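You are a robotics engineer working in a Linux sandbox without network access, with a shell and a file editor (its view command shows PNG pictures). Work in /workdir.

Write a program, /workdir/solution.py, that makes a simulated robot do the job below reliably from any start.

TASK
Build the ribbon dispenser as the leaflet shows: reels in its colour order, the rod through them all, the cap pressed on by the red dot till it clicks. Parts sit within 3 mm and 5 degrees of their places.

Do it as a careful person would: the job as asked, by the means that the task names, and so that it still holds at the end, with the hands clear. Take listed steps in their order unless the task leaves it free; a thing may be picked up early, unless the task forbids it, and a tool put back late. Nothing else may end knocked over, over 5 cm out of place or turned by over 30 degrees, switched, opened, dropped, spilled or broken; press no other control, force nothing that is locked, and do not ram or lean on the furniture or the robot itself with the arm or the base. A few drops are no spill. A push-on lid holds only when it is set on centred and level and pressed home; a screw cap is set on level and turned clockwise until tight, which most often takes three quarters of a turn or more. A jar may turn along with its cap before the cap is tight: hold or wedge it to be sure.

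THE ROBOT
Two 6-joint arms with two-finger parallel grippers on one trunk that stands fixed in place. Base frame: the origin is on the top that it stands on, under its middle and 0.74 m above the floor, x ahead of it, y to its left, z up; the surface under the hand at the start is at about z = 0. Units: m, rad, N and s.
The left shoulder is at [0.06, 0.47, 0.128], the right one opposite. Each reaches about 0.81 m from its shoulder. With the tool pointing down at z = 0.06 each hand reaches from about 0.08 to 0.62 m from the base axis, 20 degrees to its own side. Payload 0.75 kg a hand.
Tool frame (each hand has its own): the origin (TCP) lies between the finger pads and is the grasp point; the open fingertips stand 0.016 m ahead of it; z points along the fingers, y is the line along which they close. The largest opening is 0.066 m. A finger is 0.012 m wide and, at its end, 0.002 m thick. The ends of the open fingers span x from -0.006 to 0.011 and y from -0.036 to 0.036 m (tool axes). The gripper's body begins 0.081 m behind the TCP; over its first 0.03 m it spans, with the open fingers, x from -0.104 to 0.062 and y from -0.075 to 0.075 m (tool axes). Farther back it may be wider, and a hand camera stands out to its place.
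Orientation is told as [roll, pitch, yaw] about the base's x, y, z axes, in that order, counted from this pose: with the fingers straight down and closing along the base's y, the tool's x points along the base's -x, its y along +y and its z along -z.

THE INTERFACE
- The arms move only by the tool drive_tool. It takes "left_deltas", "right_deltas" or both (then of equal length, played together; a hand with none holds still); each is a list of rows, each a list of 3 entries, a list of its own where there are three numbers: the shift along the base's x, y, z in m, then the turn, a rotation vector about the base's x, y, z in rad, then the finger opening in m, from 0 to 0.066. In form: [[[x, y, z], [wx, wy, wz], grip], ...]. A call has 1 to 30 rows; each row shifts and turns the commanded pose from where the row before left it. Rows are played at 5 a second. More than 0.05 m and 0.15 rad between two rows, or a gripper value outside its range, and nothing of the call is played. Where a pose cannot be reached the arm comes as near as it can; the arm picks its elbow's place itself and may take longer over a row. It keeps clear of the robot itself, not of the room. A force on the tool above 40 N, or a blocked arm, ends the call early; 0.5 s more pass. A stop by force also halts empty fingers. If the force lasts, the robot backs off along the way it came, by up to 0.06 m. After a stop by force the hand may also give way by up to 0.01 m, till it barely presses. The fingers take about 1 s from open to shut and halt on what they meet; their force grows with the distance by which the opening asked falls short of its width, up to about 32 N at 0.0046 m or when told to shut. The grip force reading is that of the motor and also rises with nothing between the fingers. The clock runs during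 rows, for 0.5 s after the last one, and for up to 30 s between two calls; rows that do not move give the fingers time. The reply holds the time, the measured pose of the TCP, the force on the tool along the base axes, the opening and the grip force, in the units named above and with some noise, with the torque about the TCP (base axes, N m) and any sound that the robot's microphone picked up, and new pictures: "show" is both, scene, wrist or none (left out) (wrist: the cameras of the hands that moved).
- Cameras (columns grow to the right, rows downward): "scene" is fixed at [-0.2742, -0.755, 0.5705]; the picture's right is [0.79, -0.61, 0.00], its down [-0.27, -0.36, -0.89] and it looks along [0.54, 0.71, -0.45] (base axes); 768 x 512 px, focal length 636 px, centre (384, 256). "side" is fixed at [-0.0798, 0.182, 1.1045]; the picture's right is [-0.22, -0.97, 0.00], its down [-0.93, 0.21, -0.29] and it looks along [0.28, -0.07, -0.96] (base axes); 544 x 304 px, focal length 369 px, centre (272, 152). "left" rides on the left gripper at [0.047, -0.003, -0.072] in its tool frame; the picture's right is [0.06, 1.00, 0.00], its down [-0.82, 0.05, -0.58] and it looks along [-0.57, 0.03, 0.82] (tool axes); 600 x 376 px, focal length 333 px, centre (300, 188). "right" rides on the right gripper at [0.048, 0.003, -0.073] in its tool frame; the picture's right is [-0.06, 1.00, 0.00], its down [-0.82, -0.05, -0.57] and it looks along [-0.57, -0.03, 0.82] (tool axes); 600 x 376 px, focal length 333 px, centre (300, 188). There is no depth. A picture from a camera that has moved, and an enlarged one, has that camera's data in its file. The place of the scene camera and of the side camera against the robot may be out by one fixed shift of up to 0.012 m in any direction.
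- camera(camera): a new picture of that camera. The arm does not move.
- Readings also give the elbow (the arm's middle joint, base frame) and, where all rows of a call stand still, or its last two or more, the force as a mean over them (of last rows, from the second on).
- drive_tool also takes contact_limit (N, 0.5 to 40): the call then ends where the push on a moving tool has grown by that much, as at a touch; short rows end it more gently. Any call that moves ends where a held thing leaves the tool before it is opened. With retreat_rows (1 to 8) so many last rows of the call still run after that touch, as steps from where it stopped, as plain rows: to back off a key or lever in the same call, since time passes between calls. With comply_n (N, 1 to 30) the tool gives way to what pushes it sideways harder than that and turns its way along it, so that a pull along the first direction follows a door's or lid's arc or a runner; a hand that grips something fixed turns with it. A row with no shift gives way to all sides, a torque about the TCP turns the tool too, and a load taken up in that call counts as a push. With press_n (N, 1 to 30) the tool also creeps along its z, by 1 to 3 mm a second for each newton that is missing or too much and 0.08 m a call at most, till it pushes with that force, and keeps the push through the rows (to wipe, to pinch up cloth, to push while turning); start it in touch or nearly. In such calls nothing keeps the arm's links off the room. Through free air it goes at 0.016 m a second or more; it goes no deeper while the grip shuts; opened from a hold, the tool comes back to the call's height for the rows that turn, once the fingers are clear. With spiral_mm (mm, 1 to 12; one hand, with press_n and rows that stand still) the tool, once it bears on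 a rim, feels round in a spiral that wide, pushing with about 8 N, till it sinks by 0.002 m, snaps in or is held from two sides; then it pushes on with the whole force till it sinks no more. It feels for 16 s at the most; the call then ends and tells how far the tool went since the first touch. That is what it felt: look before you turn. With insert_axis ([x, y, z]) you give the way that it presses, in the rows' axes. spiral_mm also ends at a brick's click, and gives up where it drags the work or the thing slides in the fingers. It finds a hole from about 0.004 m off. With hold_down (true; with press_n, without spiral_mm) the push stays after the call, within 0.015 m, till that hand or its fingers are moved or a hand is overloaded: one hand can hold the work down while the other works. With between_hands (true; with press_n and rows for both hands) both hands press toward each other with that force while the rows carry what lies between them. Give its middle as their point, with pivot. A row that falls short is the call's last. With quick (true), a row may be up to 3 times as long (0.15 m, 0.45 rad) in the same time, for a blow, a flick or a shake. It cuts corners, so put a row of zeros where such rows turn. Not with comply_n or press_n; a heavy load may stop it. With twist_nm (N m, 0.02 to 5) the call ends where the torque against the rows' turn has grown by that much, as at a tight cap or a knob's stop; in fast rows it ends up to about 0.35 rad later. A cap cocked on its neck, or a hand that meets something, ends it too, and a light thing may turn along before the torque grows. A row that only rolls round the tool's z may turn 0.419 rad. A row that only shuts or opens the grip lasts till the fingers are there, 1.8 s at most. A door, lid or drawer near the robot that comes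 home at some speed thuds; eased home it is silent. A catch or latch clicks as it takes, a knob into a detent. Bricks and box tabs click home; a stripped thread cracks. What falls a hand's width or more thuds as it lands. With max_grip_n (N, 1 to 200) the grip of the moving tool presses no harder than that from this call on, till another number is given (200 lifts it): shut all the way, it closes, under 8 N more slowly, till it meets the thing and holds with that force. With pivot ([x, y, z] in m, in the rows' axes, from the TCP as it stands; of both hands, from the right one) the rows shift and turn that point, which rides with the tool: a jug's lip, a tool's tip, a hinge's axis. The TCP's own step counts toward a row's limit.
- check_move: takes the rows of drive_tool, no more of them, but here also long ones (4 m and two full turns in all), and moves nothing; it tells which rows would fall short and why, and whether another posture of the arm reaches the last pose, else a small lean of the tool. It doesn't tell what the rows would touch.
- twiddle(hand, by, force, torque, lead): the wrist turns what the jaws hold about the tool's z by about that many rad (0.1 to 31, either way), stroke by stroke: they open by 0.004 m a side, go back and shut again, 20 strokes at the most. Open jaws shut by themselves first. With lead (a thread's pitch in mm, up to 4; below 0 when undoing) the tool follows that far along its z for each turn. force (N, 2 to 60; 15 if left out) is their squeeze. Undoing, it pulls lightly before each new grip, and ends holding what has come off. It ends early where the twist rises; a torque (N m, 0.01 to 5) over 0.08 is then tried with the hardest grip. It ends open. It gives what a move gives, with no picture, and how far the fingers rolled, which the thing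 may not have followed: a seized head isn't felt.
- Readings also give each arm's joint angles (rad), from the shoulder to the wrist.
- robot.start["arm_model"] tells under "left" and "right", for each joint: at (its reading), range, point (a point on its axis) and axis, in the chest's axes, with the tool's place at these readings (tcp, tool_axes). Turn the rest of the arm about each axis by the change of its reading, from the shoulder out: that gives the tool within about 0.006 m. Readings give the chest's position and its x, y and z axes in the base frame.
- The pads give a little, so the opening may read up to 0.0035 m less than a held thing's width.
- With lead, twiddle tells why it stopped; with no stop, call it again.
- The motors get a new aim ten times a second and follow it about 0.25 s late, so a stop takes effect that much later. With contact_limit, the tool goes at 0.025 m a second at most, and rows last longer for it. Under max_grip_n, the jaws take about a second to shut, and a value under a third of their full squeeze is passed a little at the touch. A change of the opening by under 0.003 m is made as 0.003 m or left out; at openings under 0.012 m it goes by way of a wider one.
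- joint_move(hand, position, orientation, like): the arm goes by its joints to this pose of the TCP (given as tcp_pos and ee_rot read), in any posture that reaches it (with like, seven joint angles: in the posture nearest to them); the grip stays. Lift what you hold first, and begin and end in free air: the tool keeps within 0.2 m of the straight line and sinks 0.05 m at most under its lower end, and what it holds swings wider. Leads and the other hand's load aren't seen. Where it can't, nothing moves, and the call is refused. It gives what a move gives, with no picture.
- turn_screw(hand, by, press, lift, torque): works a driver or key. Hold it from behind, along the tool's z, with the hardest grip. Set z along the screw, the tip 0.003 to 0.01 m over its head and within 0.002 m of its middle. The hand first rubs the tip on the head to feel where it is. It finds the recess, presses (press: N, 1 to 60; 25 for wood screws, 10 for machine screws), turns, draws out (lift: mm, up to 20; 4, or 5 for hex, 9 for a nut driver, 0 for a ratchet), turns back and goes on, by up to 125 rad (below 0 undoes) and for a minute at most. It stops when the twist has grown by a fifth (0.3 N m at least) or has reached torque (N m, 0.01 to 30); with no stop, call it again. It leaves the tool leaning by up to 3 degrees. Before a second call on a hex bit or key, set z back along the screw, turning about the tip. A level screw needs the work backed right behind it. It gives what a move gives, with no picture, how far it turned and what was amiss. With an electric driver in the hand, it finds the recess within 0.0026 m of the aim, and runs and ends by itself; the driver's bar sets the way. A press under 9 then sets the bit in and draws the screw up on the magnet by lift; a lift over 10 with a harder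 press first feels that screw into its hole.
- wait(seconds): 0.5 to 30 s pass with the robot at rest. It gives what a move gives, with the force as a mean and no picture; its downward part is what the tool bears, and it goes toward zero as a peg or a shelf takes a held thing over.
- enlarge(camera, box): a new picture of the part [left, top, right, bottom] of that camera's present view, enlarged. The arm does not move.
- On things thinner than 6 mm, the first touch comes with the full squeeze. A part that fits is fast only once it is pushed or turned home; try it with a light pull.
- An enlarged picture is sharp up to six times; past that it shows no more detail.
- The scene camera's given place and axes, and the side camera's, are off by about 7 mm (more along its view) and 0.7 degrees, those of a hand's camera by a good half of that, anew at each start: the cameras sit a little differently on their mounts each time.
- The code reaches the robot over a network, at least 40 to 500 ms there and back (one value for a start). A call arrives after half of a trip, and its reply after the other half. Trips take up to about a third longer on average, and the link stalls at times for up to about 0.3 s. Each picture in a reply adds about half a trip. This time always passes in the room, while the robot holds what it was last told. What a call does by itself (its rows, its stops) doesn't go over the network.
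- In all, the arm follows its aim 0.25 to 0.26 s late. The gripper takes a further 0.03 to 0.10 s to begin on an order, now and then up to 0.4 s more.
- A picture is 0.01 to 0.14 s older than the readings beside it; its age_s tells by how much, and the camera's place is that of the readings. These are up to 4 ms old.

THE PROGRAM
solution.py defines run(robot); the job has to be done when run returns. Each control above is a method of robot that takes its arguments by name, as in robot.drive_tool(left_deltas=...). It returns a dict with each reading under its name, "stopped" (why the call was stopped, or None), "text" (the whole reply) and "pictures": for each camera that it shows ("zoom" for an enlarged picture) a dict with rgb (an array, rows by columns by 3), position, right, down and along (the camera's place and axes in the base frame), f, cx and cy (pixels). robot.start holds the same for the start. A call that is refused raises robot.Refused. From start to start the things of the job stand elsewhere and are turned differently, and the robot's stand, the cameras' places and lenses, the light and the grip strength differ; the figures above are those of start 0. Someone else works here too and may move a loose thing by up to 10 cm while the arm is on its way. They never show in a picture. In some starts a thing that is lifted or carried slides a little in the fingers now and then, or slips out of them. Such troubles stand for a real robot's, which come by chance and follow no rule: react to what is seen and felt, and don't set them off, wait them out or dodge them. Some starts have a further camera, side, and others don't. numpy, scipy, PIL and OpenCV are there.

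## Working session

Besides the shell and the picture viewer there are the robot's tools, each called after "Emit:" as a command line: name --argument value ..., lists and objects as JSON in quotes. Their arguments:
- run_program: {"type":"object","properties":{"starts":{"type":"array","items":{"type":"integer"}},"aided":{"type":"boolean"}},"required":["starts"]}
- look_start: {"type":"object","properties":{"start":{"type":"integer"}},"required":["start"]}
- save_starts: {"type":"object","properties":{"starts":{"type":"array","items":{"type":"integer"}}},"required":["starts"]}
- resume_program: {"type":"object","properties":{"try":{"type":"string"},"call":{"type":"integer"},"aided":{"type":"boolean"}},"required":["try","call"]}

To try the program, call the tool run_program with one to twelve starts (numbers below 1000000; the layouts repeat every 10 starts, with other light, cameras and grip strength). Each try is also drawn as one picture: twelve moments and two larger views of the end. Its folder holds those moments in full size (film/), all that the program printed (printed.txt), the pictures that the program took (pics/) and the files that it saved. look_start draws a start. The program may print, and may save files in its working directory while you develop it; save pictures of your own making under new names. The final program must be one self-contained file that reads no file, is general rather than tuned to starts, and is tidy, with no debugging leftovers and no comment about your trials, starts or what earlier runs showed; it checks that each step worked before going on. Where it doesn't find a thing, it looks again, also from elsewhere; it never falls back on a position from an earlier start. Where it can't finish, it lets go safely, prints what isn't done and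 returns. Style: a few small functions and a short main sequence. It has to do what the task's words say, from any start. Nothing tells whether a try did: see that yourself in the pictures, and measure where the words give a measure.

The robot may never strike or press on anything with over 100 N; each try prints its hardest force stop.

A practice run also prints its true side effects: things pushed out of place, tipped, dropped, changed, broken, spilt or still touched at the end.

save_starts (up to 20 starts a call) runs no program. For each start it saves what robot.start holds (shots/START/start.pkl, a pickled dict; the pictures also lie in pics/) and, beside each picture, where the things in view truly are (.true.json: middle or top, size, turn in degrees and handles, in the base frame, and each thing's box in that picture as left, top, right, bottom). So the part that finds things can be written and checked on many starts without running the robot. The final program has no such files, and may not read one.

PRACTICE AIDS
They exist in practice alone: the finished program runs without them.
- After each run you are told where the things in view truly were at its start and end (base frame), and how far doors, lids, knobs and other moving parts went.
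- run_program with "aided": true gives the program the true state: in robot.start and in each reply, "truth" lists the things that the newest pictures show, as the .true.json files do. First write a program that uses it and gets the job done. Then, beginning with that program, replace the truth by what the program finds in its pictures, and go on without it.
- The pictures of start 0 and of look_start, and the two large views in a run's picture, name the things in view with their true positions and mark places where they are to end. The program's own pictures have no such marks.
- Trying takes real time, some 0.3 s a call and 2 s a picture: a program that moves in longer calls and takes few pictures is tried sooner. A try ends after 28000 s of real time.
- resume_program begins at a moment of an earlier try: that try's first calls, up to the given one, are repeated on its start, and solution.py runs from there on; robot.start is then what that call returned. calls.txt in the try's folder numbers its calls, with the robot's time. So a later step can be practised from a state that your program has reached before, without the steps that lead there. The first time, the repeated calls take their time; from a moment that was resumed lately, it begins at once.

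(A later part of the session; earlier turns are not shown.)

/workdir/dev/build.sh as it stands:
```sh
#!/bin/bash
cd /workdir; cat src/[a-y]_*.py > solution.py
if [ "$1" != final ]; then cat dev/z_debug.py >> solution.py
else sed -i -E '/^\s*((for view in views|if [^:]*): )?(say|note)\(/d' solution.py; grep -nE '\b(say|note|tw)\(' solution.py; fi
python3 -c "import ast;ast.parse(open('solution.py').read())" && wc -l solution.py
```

```bash
cd /workdir; cp -r src src_v28; dev/build.sh final; awk 'length>120' solution.py | head; cat solution.py | sed -n 1,700p
```

```text
770:        for view in (view, aside): note(f"joint {tw(inv(self.base) @ bodies[0].pose).round(1)}", view, bodies, covers)
1389 solution.py
import itertools
from contextlib import suppress
from dataclasses import dataclass

import cv2
import numpy as np
from scipy.spatial import ConvexHull
from scipy.spatial.transform import Rotation

X, Y, Z = np.eye(3)
RADIANS = np.r_[1, 1, 1, np.radians([1, 1, 1])]


# ---------------------------------------------------------------- poses (4 x 4, millimetres)

def pose(place=(0, 0, 0), axes=np.eye(3)):
    matrix = np.eye(4)
    matrix[:3, :3], matrix[:3, 3] = axes, place
    return matrix


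def shift(x=0.0, y=0.0, z=0.0):
    return pose((x, y, z))


def spin(vector):
    return cv2.Rodrigues(np.asarray(vector, float))[0]


def turn(axis, degrees):
    return pose(axes=spin(np.radians(degrees) * axis))


def inv(matrix):
    return np.linalg.inv(matrix)


def carry(matrix, points):
    return np.asarray(points, float) @ matrix[:3, :3].T + matrix[:3, 3]


def unit(vector):
    return vector / np.maximum(np.linalg.norm(vector, axis=-1, keepdims=True), 1e-12)


def twist(matrix):
    """A pose as a shift and a rotation vector."""
    return np.r_[matrix[:3, 3], Rotation.from_matrix(matrix[:3, :3]).as_rotvec()]


def untwist(step):
    return pose(step[:3], spin(step[3:]))


def way(start, end):
    """The shift and the rotation vector, both along the robot's axes, that lead from one pose to another."""
    return np.r_[end[:3, 3] - start[:3, 3], Rotation.from_matrix(end[:3, :3] @ start[:3, :3].T).as_rotvec()]


def moved(start, step):
    return pose(start[:3, 3] + step[:3], spin(step[3:]) @ start[:3, :3])


def gap(a, b):
    """The distance and the angle in degrees between two poses."""
    step = twist(inv(a) @ b)
    return np.linalg.norm(step[:3]), np.degrees(np.linalg.norm(step[3:]))


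def around(at, xs=(0,), ys=(0,), zs=(0,), pitches=(0,), frame=None):
    """The pose, and a grid of poses round it along the axes of the frame (its own, if none is given)."""
    frame = at if frame is None else frame
    return [at] + [frame @ shift(x, y, z) @ turn(Y, pitch) @ inv(frame) @ at
                   for x, y, z, pitch in itertools.product(xs, ys, zs, pitches)]


def heading(matrix):
    return np.degrees(np.arctan2(matrix[1, 0], matrix[0, 0]))


# ---------------------------------------------------------------- shapes

class Shape:
    """Convex solids, which hide what is behind them, and points along the edges that pictures show."""

    def __init__(self):
        self.solids, self.corners, self.dots = [], [], np.zeros((0, 14))

    def edge(self, a, b, face, other, smooth=False):
        count = max(1, round(np.linalg.norm(b - a) / 1.5))
        along = a + np.outer((np.arange(count) + 0.5) / count, b - a)
        rest = np.tile(np.r_[unit(b - a), face, other, smooth, np.linalg.norm(b - a) / count], (count, 1))
        self.dots = np.vstack([self.dots, np.hstack([along, rest])])

    def solid(self, points, edges=True, standing=False):
        hull = ConvexHull(points)
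        self.solids.append(np.unique(hull.equations.round(6), axis=0))
        self.corners.append(hull.points[hull.vertices])
        for i, j in itertools.product(range(len(hull.simplices)), range(3)):
            face, other = hull.equations[[i, hull.neighbors[i, j]], :3]
            on_ground = standing and min(face[2], other[2]) < -0.99
            if edges and i < hull.neighbors[i, j] and face @ other < 0.9999 and not on_ground:
                self.edge(*hull.points[np.delete(hull.simplices[i], j)], face, other, face @ other > 0.85)
        return self

    def box(self, xs, ys, zs, standing=True, edges=True):
        return self.solid(np.array(list(itertools.product(xs, ys, zs)), float), edges, standing)

    def lathe(self, centre, axis, profile, standing=False):
        return self.solid(np.vstack([ring(np.add(centre, at * axis), axis, r) for at, r in profile]), True, standing)

    def outline(self, points, face):
        points = np.asarray(points, float)
        for a, b in zip(points, np.roll(points, 1, axis=0)):
            self.edge(a, b, face, face)
        return self

    def add(self, other, at):
        axes = at[:3, :3].T
        for planes in other.solids:
            self.solids.append(np.c_[planes[:, :3] @ axes, planes[:, 3] - planes[:, :3] @ axes @ at[:3, 3]])
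        self.corners += [carry(at, corners) for corners in other.corners]
        directions = other.dots[:, 3:12] @ np.kron(np.eye(3), axes)
        self.dots = np.vstack([self.dots, np.c_[carry(at, other.dots[:, :3]), directions, other.dots[:, 12:]]])
        return self


def ring(centre, axis, radius, count=40):
    angles = np.arange(count) * 2 * np.pi / count
    return centre + radius * (np.outer(np.cos(angles), np.roll(axis, 1)) + np.outer(np.sin(angles), np.roll(axis, 2)))


def hidden(eye, points, bodies):
    """Which of the points lie in or behind one of the bodies, seen from the eye."""
    result = np.zeros(len(points), bool)
    for body in bodies:
        back = inv(body.pose)
        start, ends = carry(back, eye), carry(back, points)
        for planes in body.shape.solids:
            a = planes[:, :3] @ start + planes[:, 3] + 0.05
            b = ends @ planes[:, :3].T + planes[:, 3] + 0.05
            cross = a / np.where(np.abs(a - b) < 1e-9, 1e-9, a - b)
            enter = np.where(a > b, cross, 0).max(axis=1)
            leave = np.where(a <= b, cross, 1).min(axis=1)
            result |= (0 < enter) & (enter < np.minimum(leave, 1))
    return result


# ---------------------------------------------------------------- the kit (x runs along the rod, toward the red dot)

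def base_shape():
    shape = Shape().box((-100, 100), (-50, 50), (0, 18)).outline(ring(np.array([89, -35, 18]), Z, 6.35), Z)
    for k in (-1, 1):
        shape.box((-73.35, 73.35), (10 + k * 17.1, 10 + k * 23.9), (18, 25.7))
        shape.outline([(k * x, 10 + y, 18) for x, y in [(73.7, -20.3), (86.3, -20.3), (86.3, 20.3), (73.7, 20.3)]], Z)
        shape.lathe((k * 65, -39, 18), Z, [(0, 7), (3, 7)], standing=True)
        shape.lathe((k * 65, -39, 18), Z, [(3, 2.95), (14.7, 2.95), (17, 1.85)], standing=True)
    for x in (-39.85, 0, 39.85):
        shape.box((x - 5.55, x + 5.55), (-6.8, 26.8), (18, 28.5))
    return shape


def cheek_shape():
    """The origin is the middle of the hole."""
    arch = [(27.9 * np.cos(a), 27.9 * np.sin(a)) for a in np.linspace(0, np.pi, 13)] + [(-27.9, -31), (27.9, -31)]
    shape = Shape().solid(np.array([(x, y, z) for y, z in arch for x in (-5.95, 5.95)]))
    shape.box((-5.95, 5.95), (-20, 20), (-41, -31), standing=False)
    shape.dots = shape.dots[(np.abs(shape.dots[:, 2] + 31) > 0.1) | (np.abs(shape.dots[:, 1]) > 20.1)]
    return shape.outline(ring(5.95 * X, X, 5), X).outline(ring(-5.95 * X, X, 5), -X)


def reel_shape():
    shape = Shape().lathe((0, 0, 0), X, [(-10.5, 26.2), (10.5, 26.2)])
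    for k in (-1, 1):
        shape.lathe((0, 0, 0), X, [(k * 12, 28), (k * 10.5, 28)])
        shape.outline(ring(k * 12 * X, X, 7.55), k * X).outline(ring(k * 12 * X, X, 15), k * X)
    return shape


def rod_shape():
    """The origin is where the shaft leaves the knob."""
    shape = Shape().lathe((0, 0, 0), X, [(0, 3.95), (185, 3.95), (187, 2.2)])
    return shape.lathe((0, 0, 0), X, [(-26, 7), (-22, 11), (-3, 11), (0, 9)])


def cap_shape():
    return Shape().lathe((0, 0, 0), X, [(-12.5, 11), (8.5, 11), (12.5, 7)]).outline(ring(-12.5 * X, X, 4.5), -X)


def bar_shape():
    shape = Shape().box((-78, 78), (-9, 9), (-6, 6), standing=False)
    for x, k in itertools.product((-65, 65), (-1, 1)):
        shape.outline(ring(np.array([x, 0, 6 * k]), Z, 3.5), k * Z)
    return shape


def board_shape():
    shape = Shape().box((-125, -5), (-40, 40), (0, 18)).box((-5, 125), (-40, 40), (0, 7.8))
    return shape.box((15, 24.5), (-40, 40), (7.8, 18)).box((105.5, 115), (-40, 40), (7.8, 18))


def rod_rest_shape():
    shape = Shape().box((-80, 80), (-20, 20), (0, 6.5))
    for x, k in itertools.product((-55, 55), (-1, 1)):
        shape.box((x - 5, x + 5), (k * 4.8, k * 20), (6.5, 24))
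    return shape.box((-60, -50), (-5, 5), (6, 20), edges=False).box((50, 60), (-5, 5), (6, 20), edges=False)


def finger_shape(opening):
    """Both fingers in the tool's frame, as the hand's own camera sees them."""
    shape = Shape()
    for k in (-1, 1):
        def at(x, y, z):
            return np.array([x, k * (opening / 2 + y), z])
        for a, b in [(at(7.4, 0, 16), at(-2.4, 0, 16)), (at(-2.4, 0, 16), at(-20.7, 5.1, -34.2)),
                     (at(7.4, 1.85, 16), at(13.5, 15.2, -14.1))]:
            shape.edge(a, b, -Z, -Z)
    return shape


def hand_cover(opening):
    """The hand with a margin round it: no edge is looked for behind this."""
    shape = Shape().box((-106, 64), (-77, 77), (-250, -79), edges=False)
    for k in (-1, 1):
        wedge = [(x, y, 17) for x in (-3.5, 8.5) for y in (-1, 3)] + [(x, y, -35) for x in (-22, 19) for y in (4, 26)]
        knuckle = list(itertools.product((-30, 30), (4.5, 70), (-38, -60)))
        for points in (wedge, knuckle):
            shape.solid(np.array(points) * [1, k, 1] + k * opening / 2 * Y, edges=False)
    return shape


BASE, CHEEK, REEL, ROD, CAP, BAR = base_shape(), cheek_shape(), reel_shape(), rod_shape(), cap_shape(), bar_shape()
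BOARD, ROD_REST = board_shape(), rod_rest_shape()
PAD = np.linspace([(-2.4, 0, 16), (7.4, 0, 16)], [(-13.7, 0, -15), (13.7, 0, -15)], 12).reshape(-1, 3)


# ---------------------------------------------------------------- fitting shapes to pictures

class Body:
    """A shape at a pose. A fit may move it by about its slack (mm and degrees, own axes), and with its carrier."""

    def __init__(self, shape, at, slack=None, carrier=None):
        self.shape, self.pose, self.guess, self.slack, self.carrier = shape, at, at, slack, carrier
        self.match, self.seen, self.doubt = 0.0, 0.0, None


class View:
    """A picture and the pose of its camera (x to the right, y down, z ahead). A fit moves it with its carrier."""

    def __init__(self, picture, at):
        self.pose, self.rgb, self.carrier = at, picture["rgb"], None
        self.image = cv2.GaussianBlur(np.sqrt(self.rgb.astype(np.float32) + 4) * 16, (0, 0), 0.8)
        self.f, self.centre = picture["f"], np.array([picture["cx"], picture["cy"]]) - 0.5
        self.size = np.array(self.rgb.shape[1::-1])

    def project(self, points):
        local = carry(inv(self.pose), points)
        return self.f * local[..., :2] / np.maximum(local[..., 2:], 1e-3) + self.centre

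    def inside(self, pixels, margin=0):
        return np.all((pixels >= margin) & (pixels <= self.size - 1 - margin), axis=-1)

    def sample(self, pixels, image=None):
        pixels = pixels.astype(np.float32)
        image = self.image if image is None else image
        return cv2.remap(image, pixels[..., 0], pixels[..., 1], cv2.INTER_LINEAR, borderMode=cv2.BORDER_REPLICATE)


def visible_edges(view, body, bodies):
    """The body's edge points that the view shows: their own coordinates, pixel normals and pixel lengths."""
    dots = body.shape.dots
    to_eye = unit(carry(inv(body.pose), view.pose[:3, 3]) - dots[:, :3])
    front, other = (dots[:, 6:9] * to_eye).sum(1), (dots[:, 9:12] * to_eye).sum(1)
    dots = dots[np.where(dots[:, 12] > 0, front * other < 0, np.maximum(front, other) > 0.03)]
    dots = dots[view.inside(view.project(carry(body.pose, dots[:, :3])), 3)]
    dots = dots[~hidden(view.pose[:3, 3], carry(body.pose, dots[:, :3]), bodies)]
    pixels = view.project(carry(body.pose, dots[:, :3]))
    along = view.project(carry(body.pose, dots[:, :3] + dots[:, 3:6] * dots[:, 13:])) - pixels
    return dots[:, :3], unit(along[:, ::-1] * [1, -1]), np.linalg.norm(along, axis=1)


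def edge_candidates(view, pixels, normals, reach):
    """The four strongest colour steps along each normal, as offsets in pixels and strengths."""
    steps = np.arange(-reach - 1, reach + 1.01, 0.5)
    line = pixels[:, None] + steps[None, :, None] * normals[:, None]
    side = normals[:, None, ::-1] * [1, -1]
    colours = sum(view.sample(line + k * side) for k in (-1.5, 0, 1.5)) / 3
    slope = np.linalg.norm(colours[:, 2:] - colours[:, :-2], axis=2)
    before, here, after = slope[:, :-2], slope[:, 1:-1], slope[:, 2:]
    strength = np.where((here >= before) & (here > after), here, 0)
    offset = steps[2:-2] + 0.25 * (before - after) / np.minimum(before - 2 * here + after, -1e-6)
    best = np.argsort(-strength, axis=1)[:, :4]
    return np.take_along_axis(offset, best, 1), np.take_along_axis(strength, best, 1)


class Trace:
    """The edge points of one body in one view, with the places where the picture may show them."""

    def __init__(self, view, body, bodies, reach):
        self.view, self.body = view, body
        self.points, self.normals, length = visible_edges(view, body, bodies)
        self.share = np.minimum(length / 4, 1)
        if len(self.points):
            self.pixels = view.project(carry(body.pose, self.points))
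            self.offsets, strength = edge_candidates(view, self.pixels, self.normals, reach)
            self.trust = np.clip(strength - 1.5, 0, None) ** 2 / (strength ** 2 + 25)

    def misses(self, spread):
        """How far the likeliest colour step lies from each edge point, and how much it counts."""
        moved = ((self.view.project(carry(self.body.pose, self.points)) - self.pixels) * self.normals).sum(1)
        misses = self.offsets - moved[:, None]
        weights = self.trust * np.exp(-0.5 * (misses / spread) ** 2)
        rows, best = np.arange(len(misses)), weights.argmax(1)
        return misses[rows, best], weights[rows, best]

    def slopes(self, mover):
        """The pixels by which the edge points move along their normals as that body moves."""
        sense = (mover in (self.body, self.body.carrier)) - (mover is self.view.carrier)
        if not sense:
            return np.zeros((len(self.points), 6))
        world = carry(self.body.pose, self.points)
        local = carry(inv(self.view.pose), world)
        pull = np.c_[self.normals, -(self.normals * local[:, :2]).sum(1) / local[:, 2]] * self.view.f / local[:, 2:]
        pull = pull @ self.view.pose[:3, :3].T @ mover.pose[:3, :3]
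        return sense * np.c_[pull, np.cross(carry(inv(mover.pose), world), pull)]


def fit(views, bodies, covers, reaches=(10, 5, 3)):
    """Move the bodies until their edges lie on those in the pictures."""
    stiffness = np.concatenate([body.slack * RADIANS for body in bodies]) ** -2.0
    for reach in reaches:
        traces = [Trace(view, body, [*bodies, *covers], reach) for view in views for body in bodies]
        traces = [trace for trace in traces if len(trace.points)]
        for spread in reach * np.array([0.6, 0.5, 0.4, 0.3, 0.25, 0.25]):
            normal = np.diag(stiffness)
            right = -stiffness * np.concatenate([twist(inv(body.guess) @ body.pose) for body in bodies])
< truncated lines 339-406 >
...ith the errors of the joints and the tool taken out."""

    def __init__(self, robot, side):
        self.robot, self.side = robot, side
        model, chest = robot.start["arm_model"][side], 1000 * np.array(robot.start["chest position"])
        self.pivots, self.axes = 1000 * np.array(model["point"])[JOINTS] + chest, unit(np.array(model["axis"])[JOINTS])
        self.zero, self.limits = np.array(model["at"])[JOINTS], np.array(model["range"])[JOINTS]
        self.home = pose(1000 * np.array(model["tcp"]) + chest,
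                         Rotation.from_matrix(np.transpose(model["tool_axes"])).as_matrix())
        self.errors, self.sag = np.zeros(12), np.zeros(6)
        self.grip, self.eye, self.mounted, self.clicked = OPEN, CAMERA_MOUNT[side], False, False
        self.read(robot.start)
        self.aim = self.joints

    def chain(self, joints):
        """The tool's pose at these joint angles, and how it moves with each of them."""
        frame, pivots, axes = np.eye(4), [], []
        for pivot, axis, angle in zip(self.pivots, self.axes, joints - self.zero):
            pivots.append(carry(frame, pivot))
            axes.append(frame[:3, :3] @ axis)
            frame = frame @ pose(pivot, spin(angle * axis)) @ pose(-pivot)
        tool = frame @ self.home
        return tool, np.vstack([np.cross(axes, tool[:3, 3] - pivots).T, np.transpose(axes)])

    def solve(self, goal, joints):
        joints = np.maximum(joints, BENT)
        for _ in range(20):
            tool, slopes = self.chain(joints)
            step = np.linalg.solve(slopes, way(tool, goal))
            joints = joints + step / max(1, np.abs(step).max() / 0.3)
            if np.abs(step).max() < 1e-4:
                return joints
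        raise Trouble(f"the {self.side} arm does not reach far enough")

    def read(self, reply):
        axes = Rotation.from_euler("xyz", reply[f"{self.side}_ee_rot"]).as_matrix() @ np.diag([-1, 1, -1])
        told = pose(1000 * np.array(reply[f"{self.side}_tcp_pos"]), axes)
        self.joints = np.array(reply[f"{self.side}_joint angles"])[JOINTS]
        with suppress(Trouble):
            self.joints = self.solve(told, self.joints)
        self.opening, self.force = 1000 * reply[f"{self.side}_opening"], np.array(reply[f"{self.side}_force"])
        self.clicked |= any(sound in str(reply.get("heard")) for sound in ("snap", "click"))

    def tool(self, joints):
        return self.chain(joints + self.errors[:6])[0] @ untwist(self.errors[6:])

    @property
    def at(self):
        return self.tool(self.joints)

    def path(self, goals, pace=25):
        """The joint readings, row by row, along straight lines through these poses."""
        start, path = self.at, [self.joints]
        for goal in goals:
            step = way(start, goal)
            count = int(max(np.linalg.norm(step[:3]), 250 * np.linalg.norm(step[3:])) / pace) + 1
            for share in np.arange(1, count + 1) / count:
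                tool = moved(start, share * step) @ inv(untwist(self.errors[6:]))
                path.append(self.solve(tool, path[-1] + self.errors[:6]) - self.errors[:6])
            start = goal
        if np.any(path[1:] < self.limits[:, 0] + 0.02) or np.any(path[1:] > self.limits[:, 1] - 0.02):
            raise Trouble(f"a joint of the {self.side} arm is at its end")

    def rows(self, aims, whole=False):
        tools, rows = [self.chain(aim)[0] for aim in (self.aim, *aims)], []
        for start, end in zip(tools, tools[1:]):
            step = way(start, end) * [0.001, 0.001, 0.001, 1, 1, 1]
            count = 1 if whole else int(max(np.linalg.norm(step[:3]) / 0.049, np.linalg.norm(step[3:]) / 0.149)) + 1
            rows += [[(step[:3] / count).tolist(), (step[3:] / count).tolist(), self.grip / 1000]] * count
        return rows

    def reaches(self, *goals):
        try:
            rows = self.rows([self.path(goals[:count + 1])[-1] + self.sag for count in range(len(goals))], whole=True)
            text = self.robot.check_move(**{f"{self.side}_deltas": rows})["text"]
        except (Trouble, self.robot.Refused):
            return False
        return "would fall short" not in text

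    def dead_band(self, at):
        """By how much each joint's aim must lead to beat its friction, which grows with the shoulder's load."""
        reach = np.linalg.norm((carry(at, -200 * Z) - self.pivots[0])[:2])
        return np.array([2.1, np.interp(reach, (200, 400), (12.3, 17.8)), 6.4, 0.9, 2.7, 0.9]) / 1000

    def move(self, *goals, pace=25, free=True):
        """Go through the poses. In free air, what is left of the way goes into the sag."""
        path = self.path(goals, pace)
        steps = np.diff(path, axis=0)
        senses = np.sign(steps) * (np.abs(steps) > 0.0005)
        leads = senses * self.dead_band(goals[-1])
        aims = [path[0] + leads[0], *(path[1:] + leads)]
        play({self: np.array([*aims, aims[-1], aims[-1], path[-1]]) + self.sag})
        if free:
            miss = np.clip((path[-1] - self.joints) * np.abs(senses[-1]), -0.025, 0.025)
            self.sag = self.sag + (0.8 if np.abs(path[-1] - path[0]).max() > 0.1 else 0.5) * miss

    def settle(self, *goals, within=1.2, pace=25):
        """Go through the poses and end close to the last one, unless something is in the way."""
        sag = self.sag
        self.move(*goals, pace=pace)
        for _ in range(7):
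            distance, angle = gap(self.at, goals[-1])
            if self.force[2] > 16 and distance > 2:
                self.sag = sag
                raise Trouble(f"the {self.side} hand met something")
            if max(distance, 2 * angle) < within:
                break
            self.move(goals[-1])

    def relax(self):
        play({self: [self.joints + self.sag] * 3})

    def fingers(self, opening):
        self.grip = opening
        play({self: [self.aim] * 3})

    def look(self):
        return View(self.robot.camera(camera=self.side)["pictures"][self.side], self.at @ self.eye)


def play(plans):
    """Move the arms together through their joint aims."""
    robot, rows = next(iter(plans)).robot, {arm: arm.rows(aims) for arm, aims in plans.items()}
    for first in range(0, max(map(len, rows.values())), 30):
        try:
            reply = robot.drive_tool(**{f"{arm.side}_deltas": rows[arm][first:first + 30] for arm in plans})
        except robot.Refused as refusal:
            raise Trouble(f"a move was refused: {refusal}") from refusal
        cut_short = reply["stopped"] or "out of reach" in reply["text"]
        for arm, aims in plans.items():
            arm.read(reply)
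            arm.aim = arm.joints + arm.sag if cut_short else aims[-1]
        if cut_short:
            raise Trouble(f"a move was cut short: {reply['stopped'] or 'out of reach'}")


# ---------------------------------------------------------------- finding things by colour and outline

HUES = {"red": (-2, 10, 0.35), "dark": (19, 10.5, 0.13), "pale": (34.5, 6.5, 0.18),
        "yellow": (48, 8, 0.35), "green": (128, 25, 0.2), "blue": (223, 15, 0.3)}
TABLE = np.mgrid[-90:430:5, -520:520:5, :1].reshape(3, -1).T


def colour_mask(view, colour):
    """Where the picture has this colour, with the pale table top taken as white."""
    image = cv2.GaussianBlur(view.rgb.astype(np.float32), (0, 0), 1) + 1
    low, high = image.min(axis=2), image.max(axis=2)
    white = np.median(image[(low > 0.6 * high) & (low >= 0.75 * np.percentile(low, 97))], axis=0)
    hue, saturation, value = cv2.split(cv2.cvtColor(image / white, cv2.COLOR_RGB2HSV))
    middle, width, least = HUES[colour]
    return (np.abs((hue - middle + 180) % 360 - 180) < width) & (saturation > least) & (value > 0.08)


def silhouette(view, bodies):
    mask = np.zeros(view.rgb.shape[:2], np.uint8)
    for body in bodies:
        for corners in body.shape.corners:
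            pixels = view.project(carry(body.pose, corners))
            if np.abs(pixels).max() < 1e5:
                cv2.fillConvexPoly(mask, cv2.convexHull(pixels.round().astype(np.int32)), 1)
    return mask > 0


def colour_evidence(view, colour, covers):
    """+1 where the picture has the colour, -1 where it has not, 0 behind the covers and on its rim."""
    evidence = np.where(colour_mask(view, colour), 1, -1) * ~silhouette(view, covers)
    evidence[[0, -1]] = evidence[:, [0, -1]] = 0
    return evidence.astype(np.float32)


def probes(shape):
    """Points just inside a shape, and points on a wider outline round it."""
    dots = shape.dots[np.linspace(0, len(shape.dots) - 1, 90).astype(int)]
    inner = dots[:, :3] - 2.5 * unit(dots[:, 6:9] + dots[:, 9:12])
    low, high = dots[:, :3].min(axis=0), dots[:, :3].max(axis=0)
    return inner, (dots[:, :3] + 12 * (2 * dots[:, :3] - low - high) / (high - low) * [1, 1, 0.3])[::2]


def colour_guesses(view, shape, evidence, lie):
    """The poses, lying so on the table, at which the shape covers a patch of the colour best: some for each patch."""
    inner, outer = (carry(lie, points) for points in probes(shape))
    patches = cv2.connectedComponents((cv2.dilate(evidence, np.ones((7, 7))) > 0).astype(np.uint8))[1]
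    places = TABLE[view.inside(view.project(TABLE + inner.mean(axis=0) * Z))]
    labels = patches[tuple(view.project(places + inner.mean(axis=0) * Z).astype(int).T[::-1])]
    places, labels = places[labels > 0], labels[labels > 0]
    turns = [turn(Z, yaw) @ shift(*-inner.mean(axis=0)[:2]) for yaw in range(0, 360, 10)] if len(places) else []

    def backing(points):
        return view.sample(view.project(places[:, None] + points), evidence).mean(axis=1)

    scores = np.array([backing(carry(turned, inner)) - 0.5 * backing(carry(turned, outer)) for turned in turns])
    guesses = []
    for label in sorted(set(labels), key=lambda label: -scores[:, labels == label].max())[:4]:
        own, ranked = [], np.where(labels == label, scores, 0)
        for i, j in zip(*np.unravel_index(np.argsort(-ranked, axis=None)[:300], ranked.shape)):
            guess = pose(places[j]) @ turns[i] @ lie
            if ranked[i, j] > 0.4 and len(own) < 8 and all(np.any(np.greater(gap(guess, g), (16, 15))) for g in own):
                own.append(guess)
        guesses += own
    return guesses


def search(view, shape, colour, height, covers, slack=(10, 10, 1, 1, 1, 8), whole=None, solid=0.0):
    """The best fit of the shape (or of a whole that it carries) to a patch of its colour, apart from the covers.
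    The colour has to fill the share `solid` of it, which tells a thing from its drawing."""
    evidence, steps = colour_evidence(view, colour, covers), (-12, -6, 0, 6, 12)

    def likely(body):
        inside = evidence[silhouette(view, [body])]
        return (inside > 0).sum() >= solid * (inside != 0).sum() and apart(body, covers)

    rough = [fitted([view], whole or shape, guess, covers, slack, (16, 10, 5, 3))
             for guess in colour_guesses(view, shape, evidence, shift(z=height))]
    fine = [best_fit([view], body.shape, around(body.pose, steps, steps), covers, slack, good=0.95)
            for body in sorted(filter(likely, rough), key=merit)[-2:]]
    return max(filter(likely, fine), key=merit, default=None)


# ---------------------------------------------------------------- what is where

REEL_ORDER = ("red", "yellow", "green", "blue")
AXIS = shift(0, 10, 48.5)
ARM_DOUBT = np.r_[[0.03] * 6, 1, 1, 1, 0.01, 0.01, 0.01]
NUDGED, PUSHED = (np.diag(np.r_[np.zeros(24), push] ** 2) for push in ([0.3, 0.3, 0.002], [100, 100, 1]))
BASE_SLACK, GRIP_SLACK = np.array([[1, 1, 1, 0.3, 0.3, 0.5], [2, 0.7, 2, 0.05, 3, 1.5]])
SHAFT_HOLD, KNOB_HOLD = (52, 0, 6), (-15, 0, 0)


@dataclass(eq=False)
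class Part:
    """A part of the kit. It lies loose at a pose, is in a hand, or is on the base at a pose in the base's frame."""

    name: str
    shape: Shape
    colour: str
    heights: tuple      # of its origin: on its rest, and on the bare table
    width: float        # between the fingers
    holds: list         # the tool's place on it, its lean and its roll round the part, the best first
    seat: np.ndarray    # its place in the base's frame
    play: tuple         # how freely it lies there
    clear: tuple        # the offset from the seat at which it is clear of everything
    pose = on_base = in_hand = hand = taken = None
    searches = 0


def kit():
    def holds(place, leans, roll=0):
        return [(place, lean, roll) for lean in leans]

    cheeks = [Part("cheek", CHEEK, "pale", (49, 41), 56, holds((0, 0, -3), (20, 25, 30, 15, 35, 10, 0, -8)),
                   AXIS @ shift(x), (0.5, 0.3, 0.5, 0.5, 1, 0.5), (x / 40, 0, 35)) for x in (-80, 80)]
    reels = [Part(f"{colour} reel", REEL, colour, (38, 28), 55,
                  holds((inward, 0, 3), (20, 25, 15, 30)) + holds((inward, 0, 10), (15, 5, -10), -28)
                  + holds((inward, 0, 3), (10, 0)), AXIS @ shift(x), (2, 0.5, 0.5, 1, 1.5, 1.5), (2 * inward, 0, 70))
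             for colour, x, inward in zip(REEL_ORDER, (-60, -20, 20, 60), (3, 0, 0, -3))]
    rod = Part("rod", ROD, "dark", (24, 11), 8, holds(SHAFT_HOLD, (15, 10, 20, 5, 0, -5)),
               AXIS @ shift(-86), (3, 1, 1.5, 1, 1, 0.7), (-222, 0, 0))
    cap_holds = [hold for roll in (0, -6, -11) for hold in holds((4, 0, 12.5), (20, 15, 10, 5, 0, -5, -10), roll)]
    cap = Part("cap", CAP, "red", (20, 11), 22, cap_holds, AXIS @ shift(99), (3, 1, 1, 1, 2, 2), (35, 0, 0))
    bar_holds = [hold for x, roll in ((40, 0), (0, 0), (0, -13), (0, -26))
                 for hold in holds((x, 0, 13.5), (-4, 0, 5, -10, 10), roll)]
    bar = Part("guide bar", BAR, "dark", (24, 6), 18, bar_holds,
               shift(0, -39, 27), (0.7, 0.7, 3, 2, 2, 0.5), (0, -4, 45))
    return cheeks, reels, rod, cap, bar


class Bench:
    def __init__(self, robot):
        self.left, self.right = Arm(robot, "left"), Arm(robot, "right")
        self.cheeks, self.reels, self.rod, self.cap, self.bar = kit()
        self.parts = [*self.cheeks, *self.reels, self.rod, self.cap, self.bar]
        self.base = self.level = self.helper = self.post = None
        self.lost = True
        self.doubt = np.diag(np.r_[ARM_DOUBT, ARM_DOUBT, 0, 0, 0] ** 2) + PUSHED

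    def where(self, part):
        if part.hand:
            return part.hand.at @ part.in_hand
        return part.pose if part.on_base is None else self.base @ part.on_base

    def off_seat(self, part):
        """How far the part is from its place, in millimetres and degrees."""
        return twist(inv(self.base @ part.seat) @ self.where(part)) / RADIANS

    def threaded(self, part):
        return part is self.rod and self.off_seat(part)[0] > -183 and np.linalg.norm(self.off_seat(part)[1:3]) < 15

    def other(self, arm):
        return self.left if arm is self.right else self.right

    def held(self, arm):
        return next((part for part in self.parts if part.hand is arm), None)

    def placed(self):
        return [part for part in self.parts if part.on_base is not None]
```

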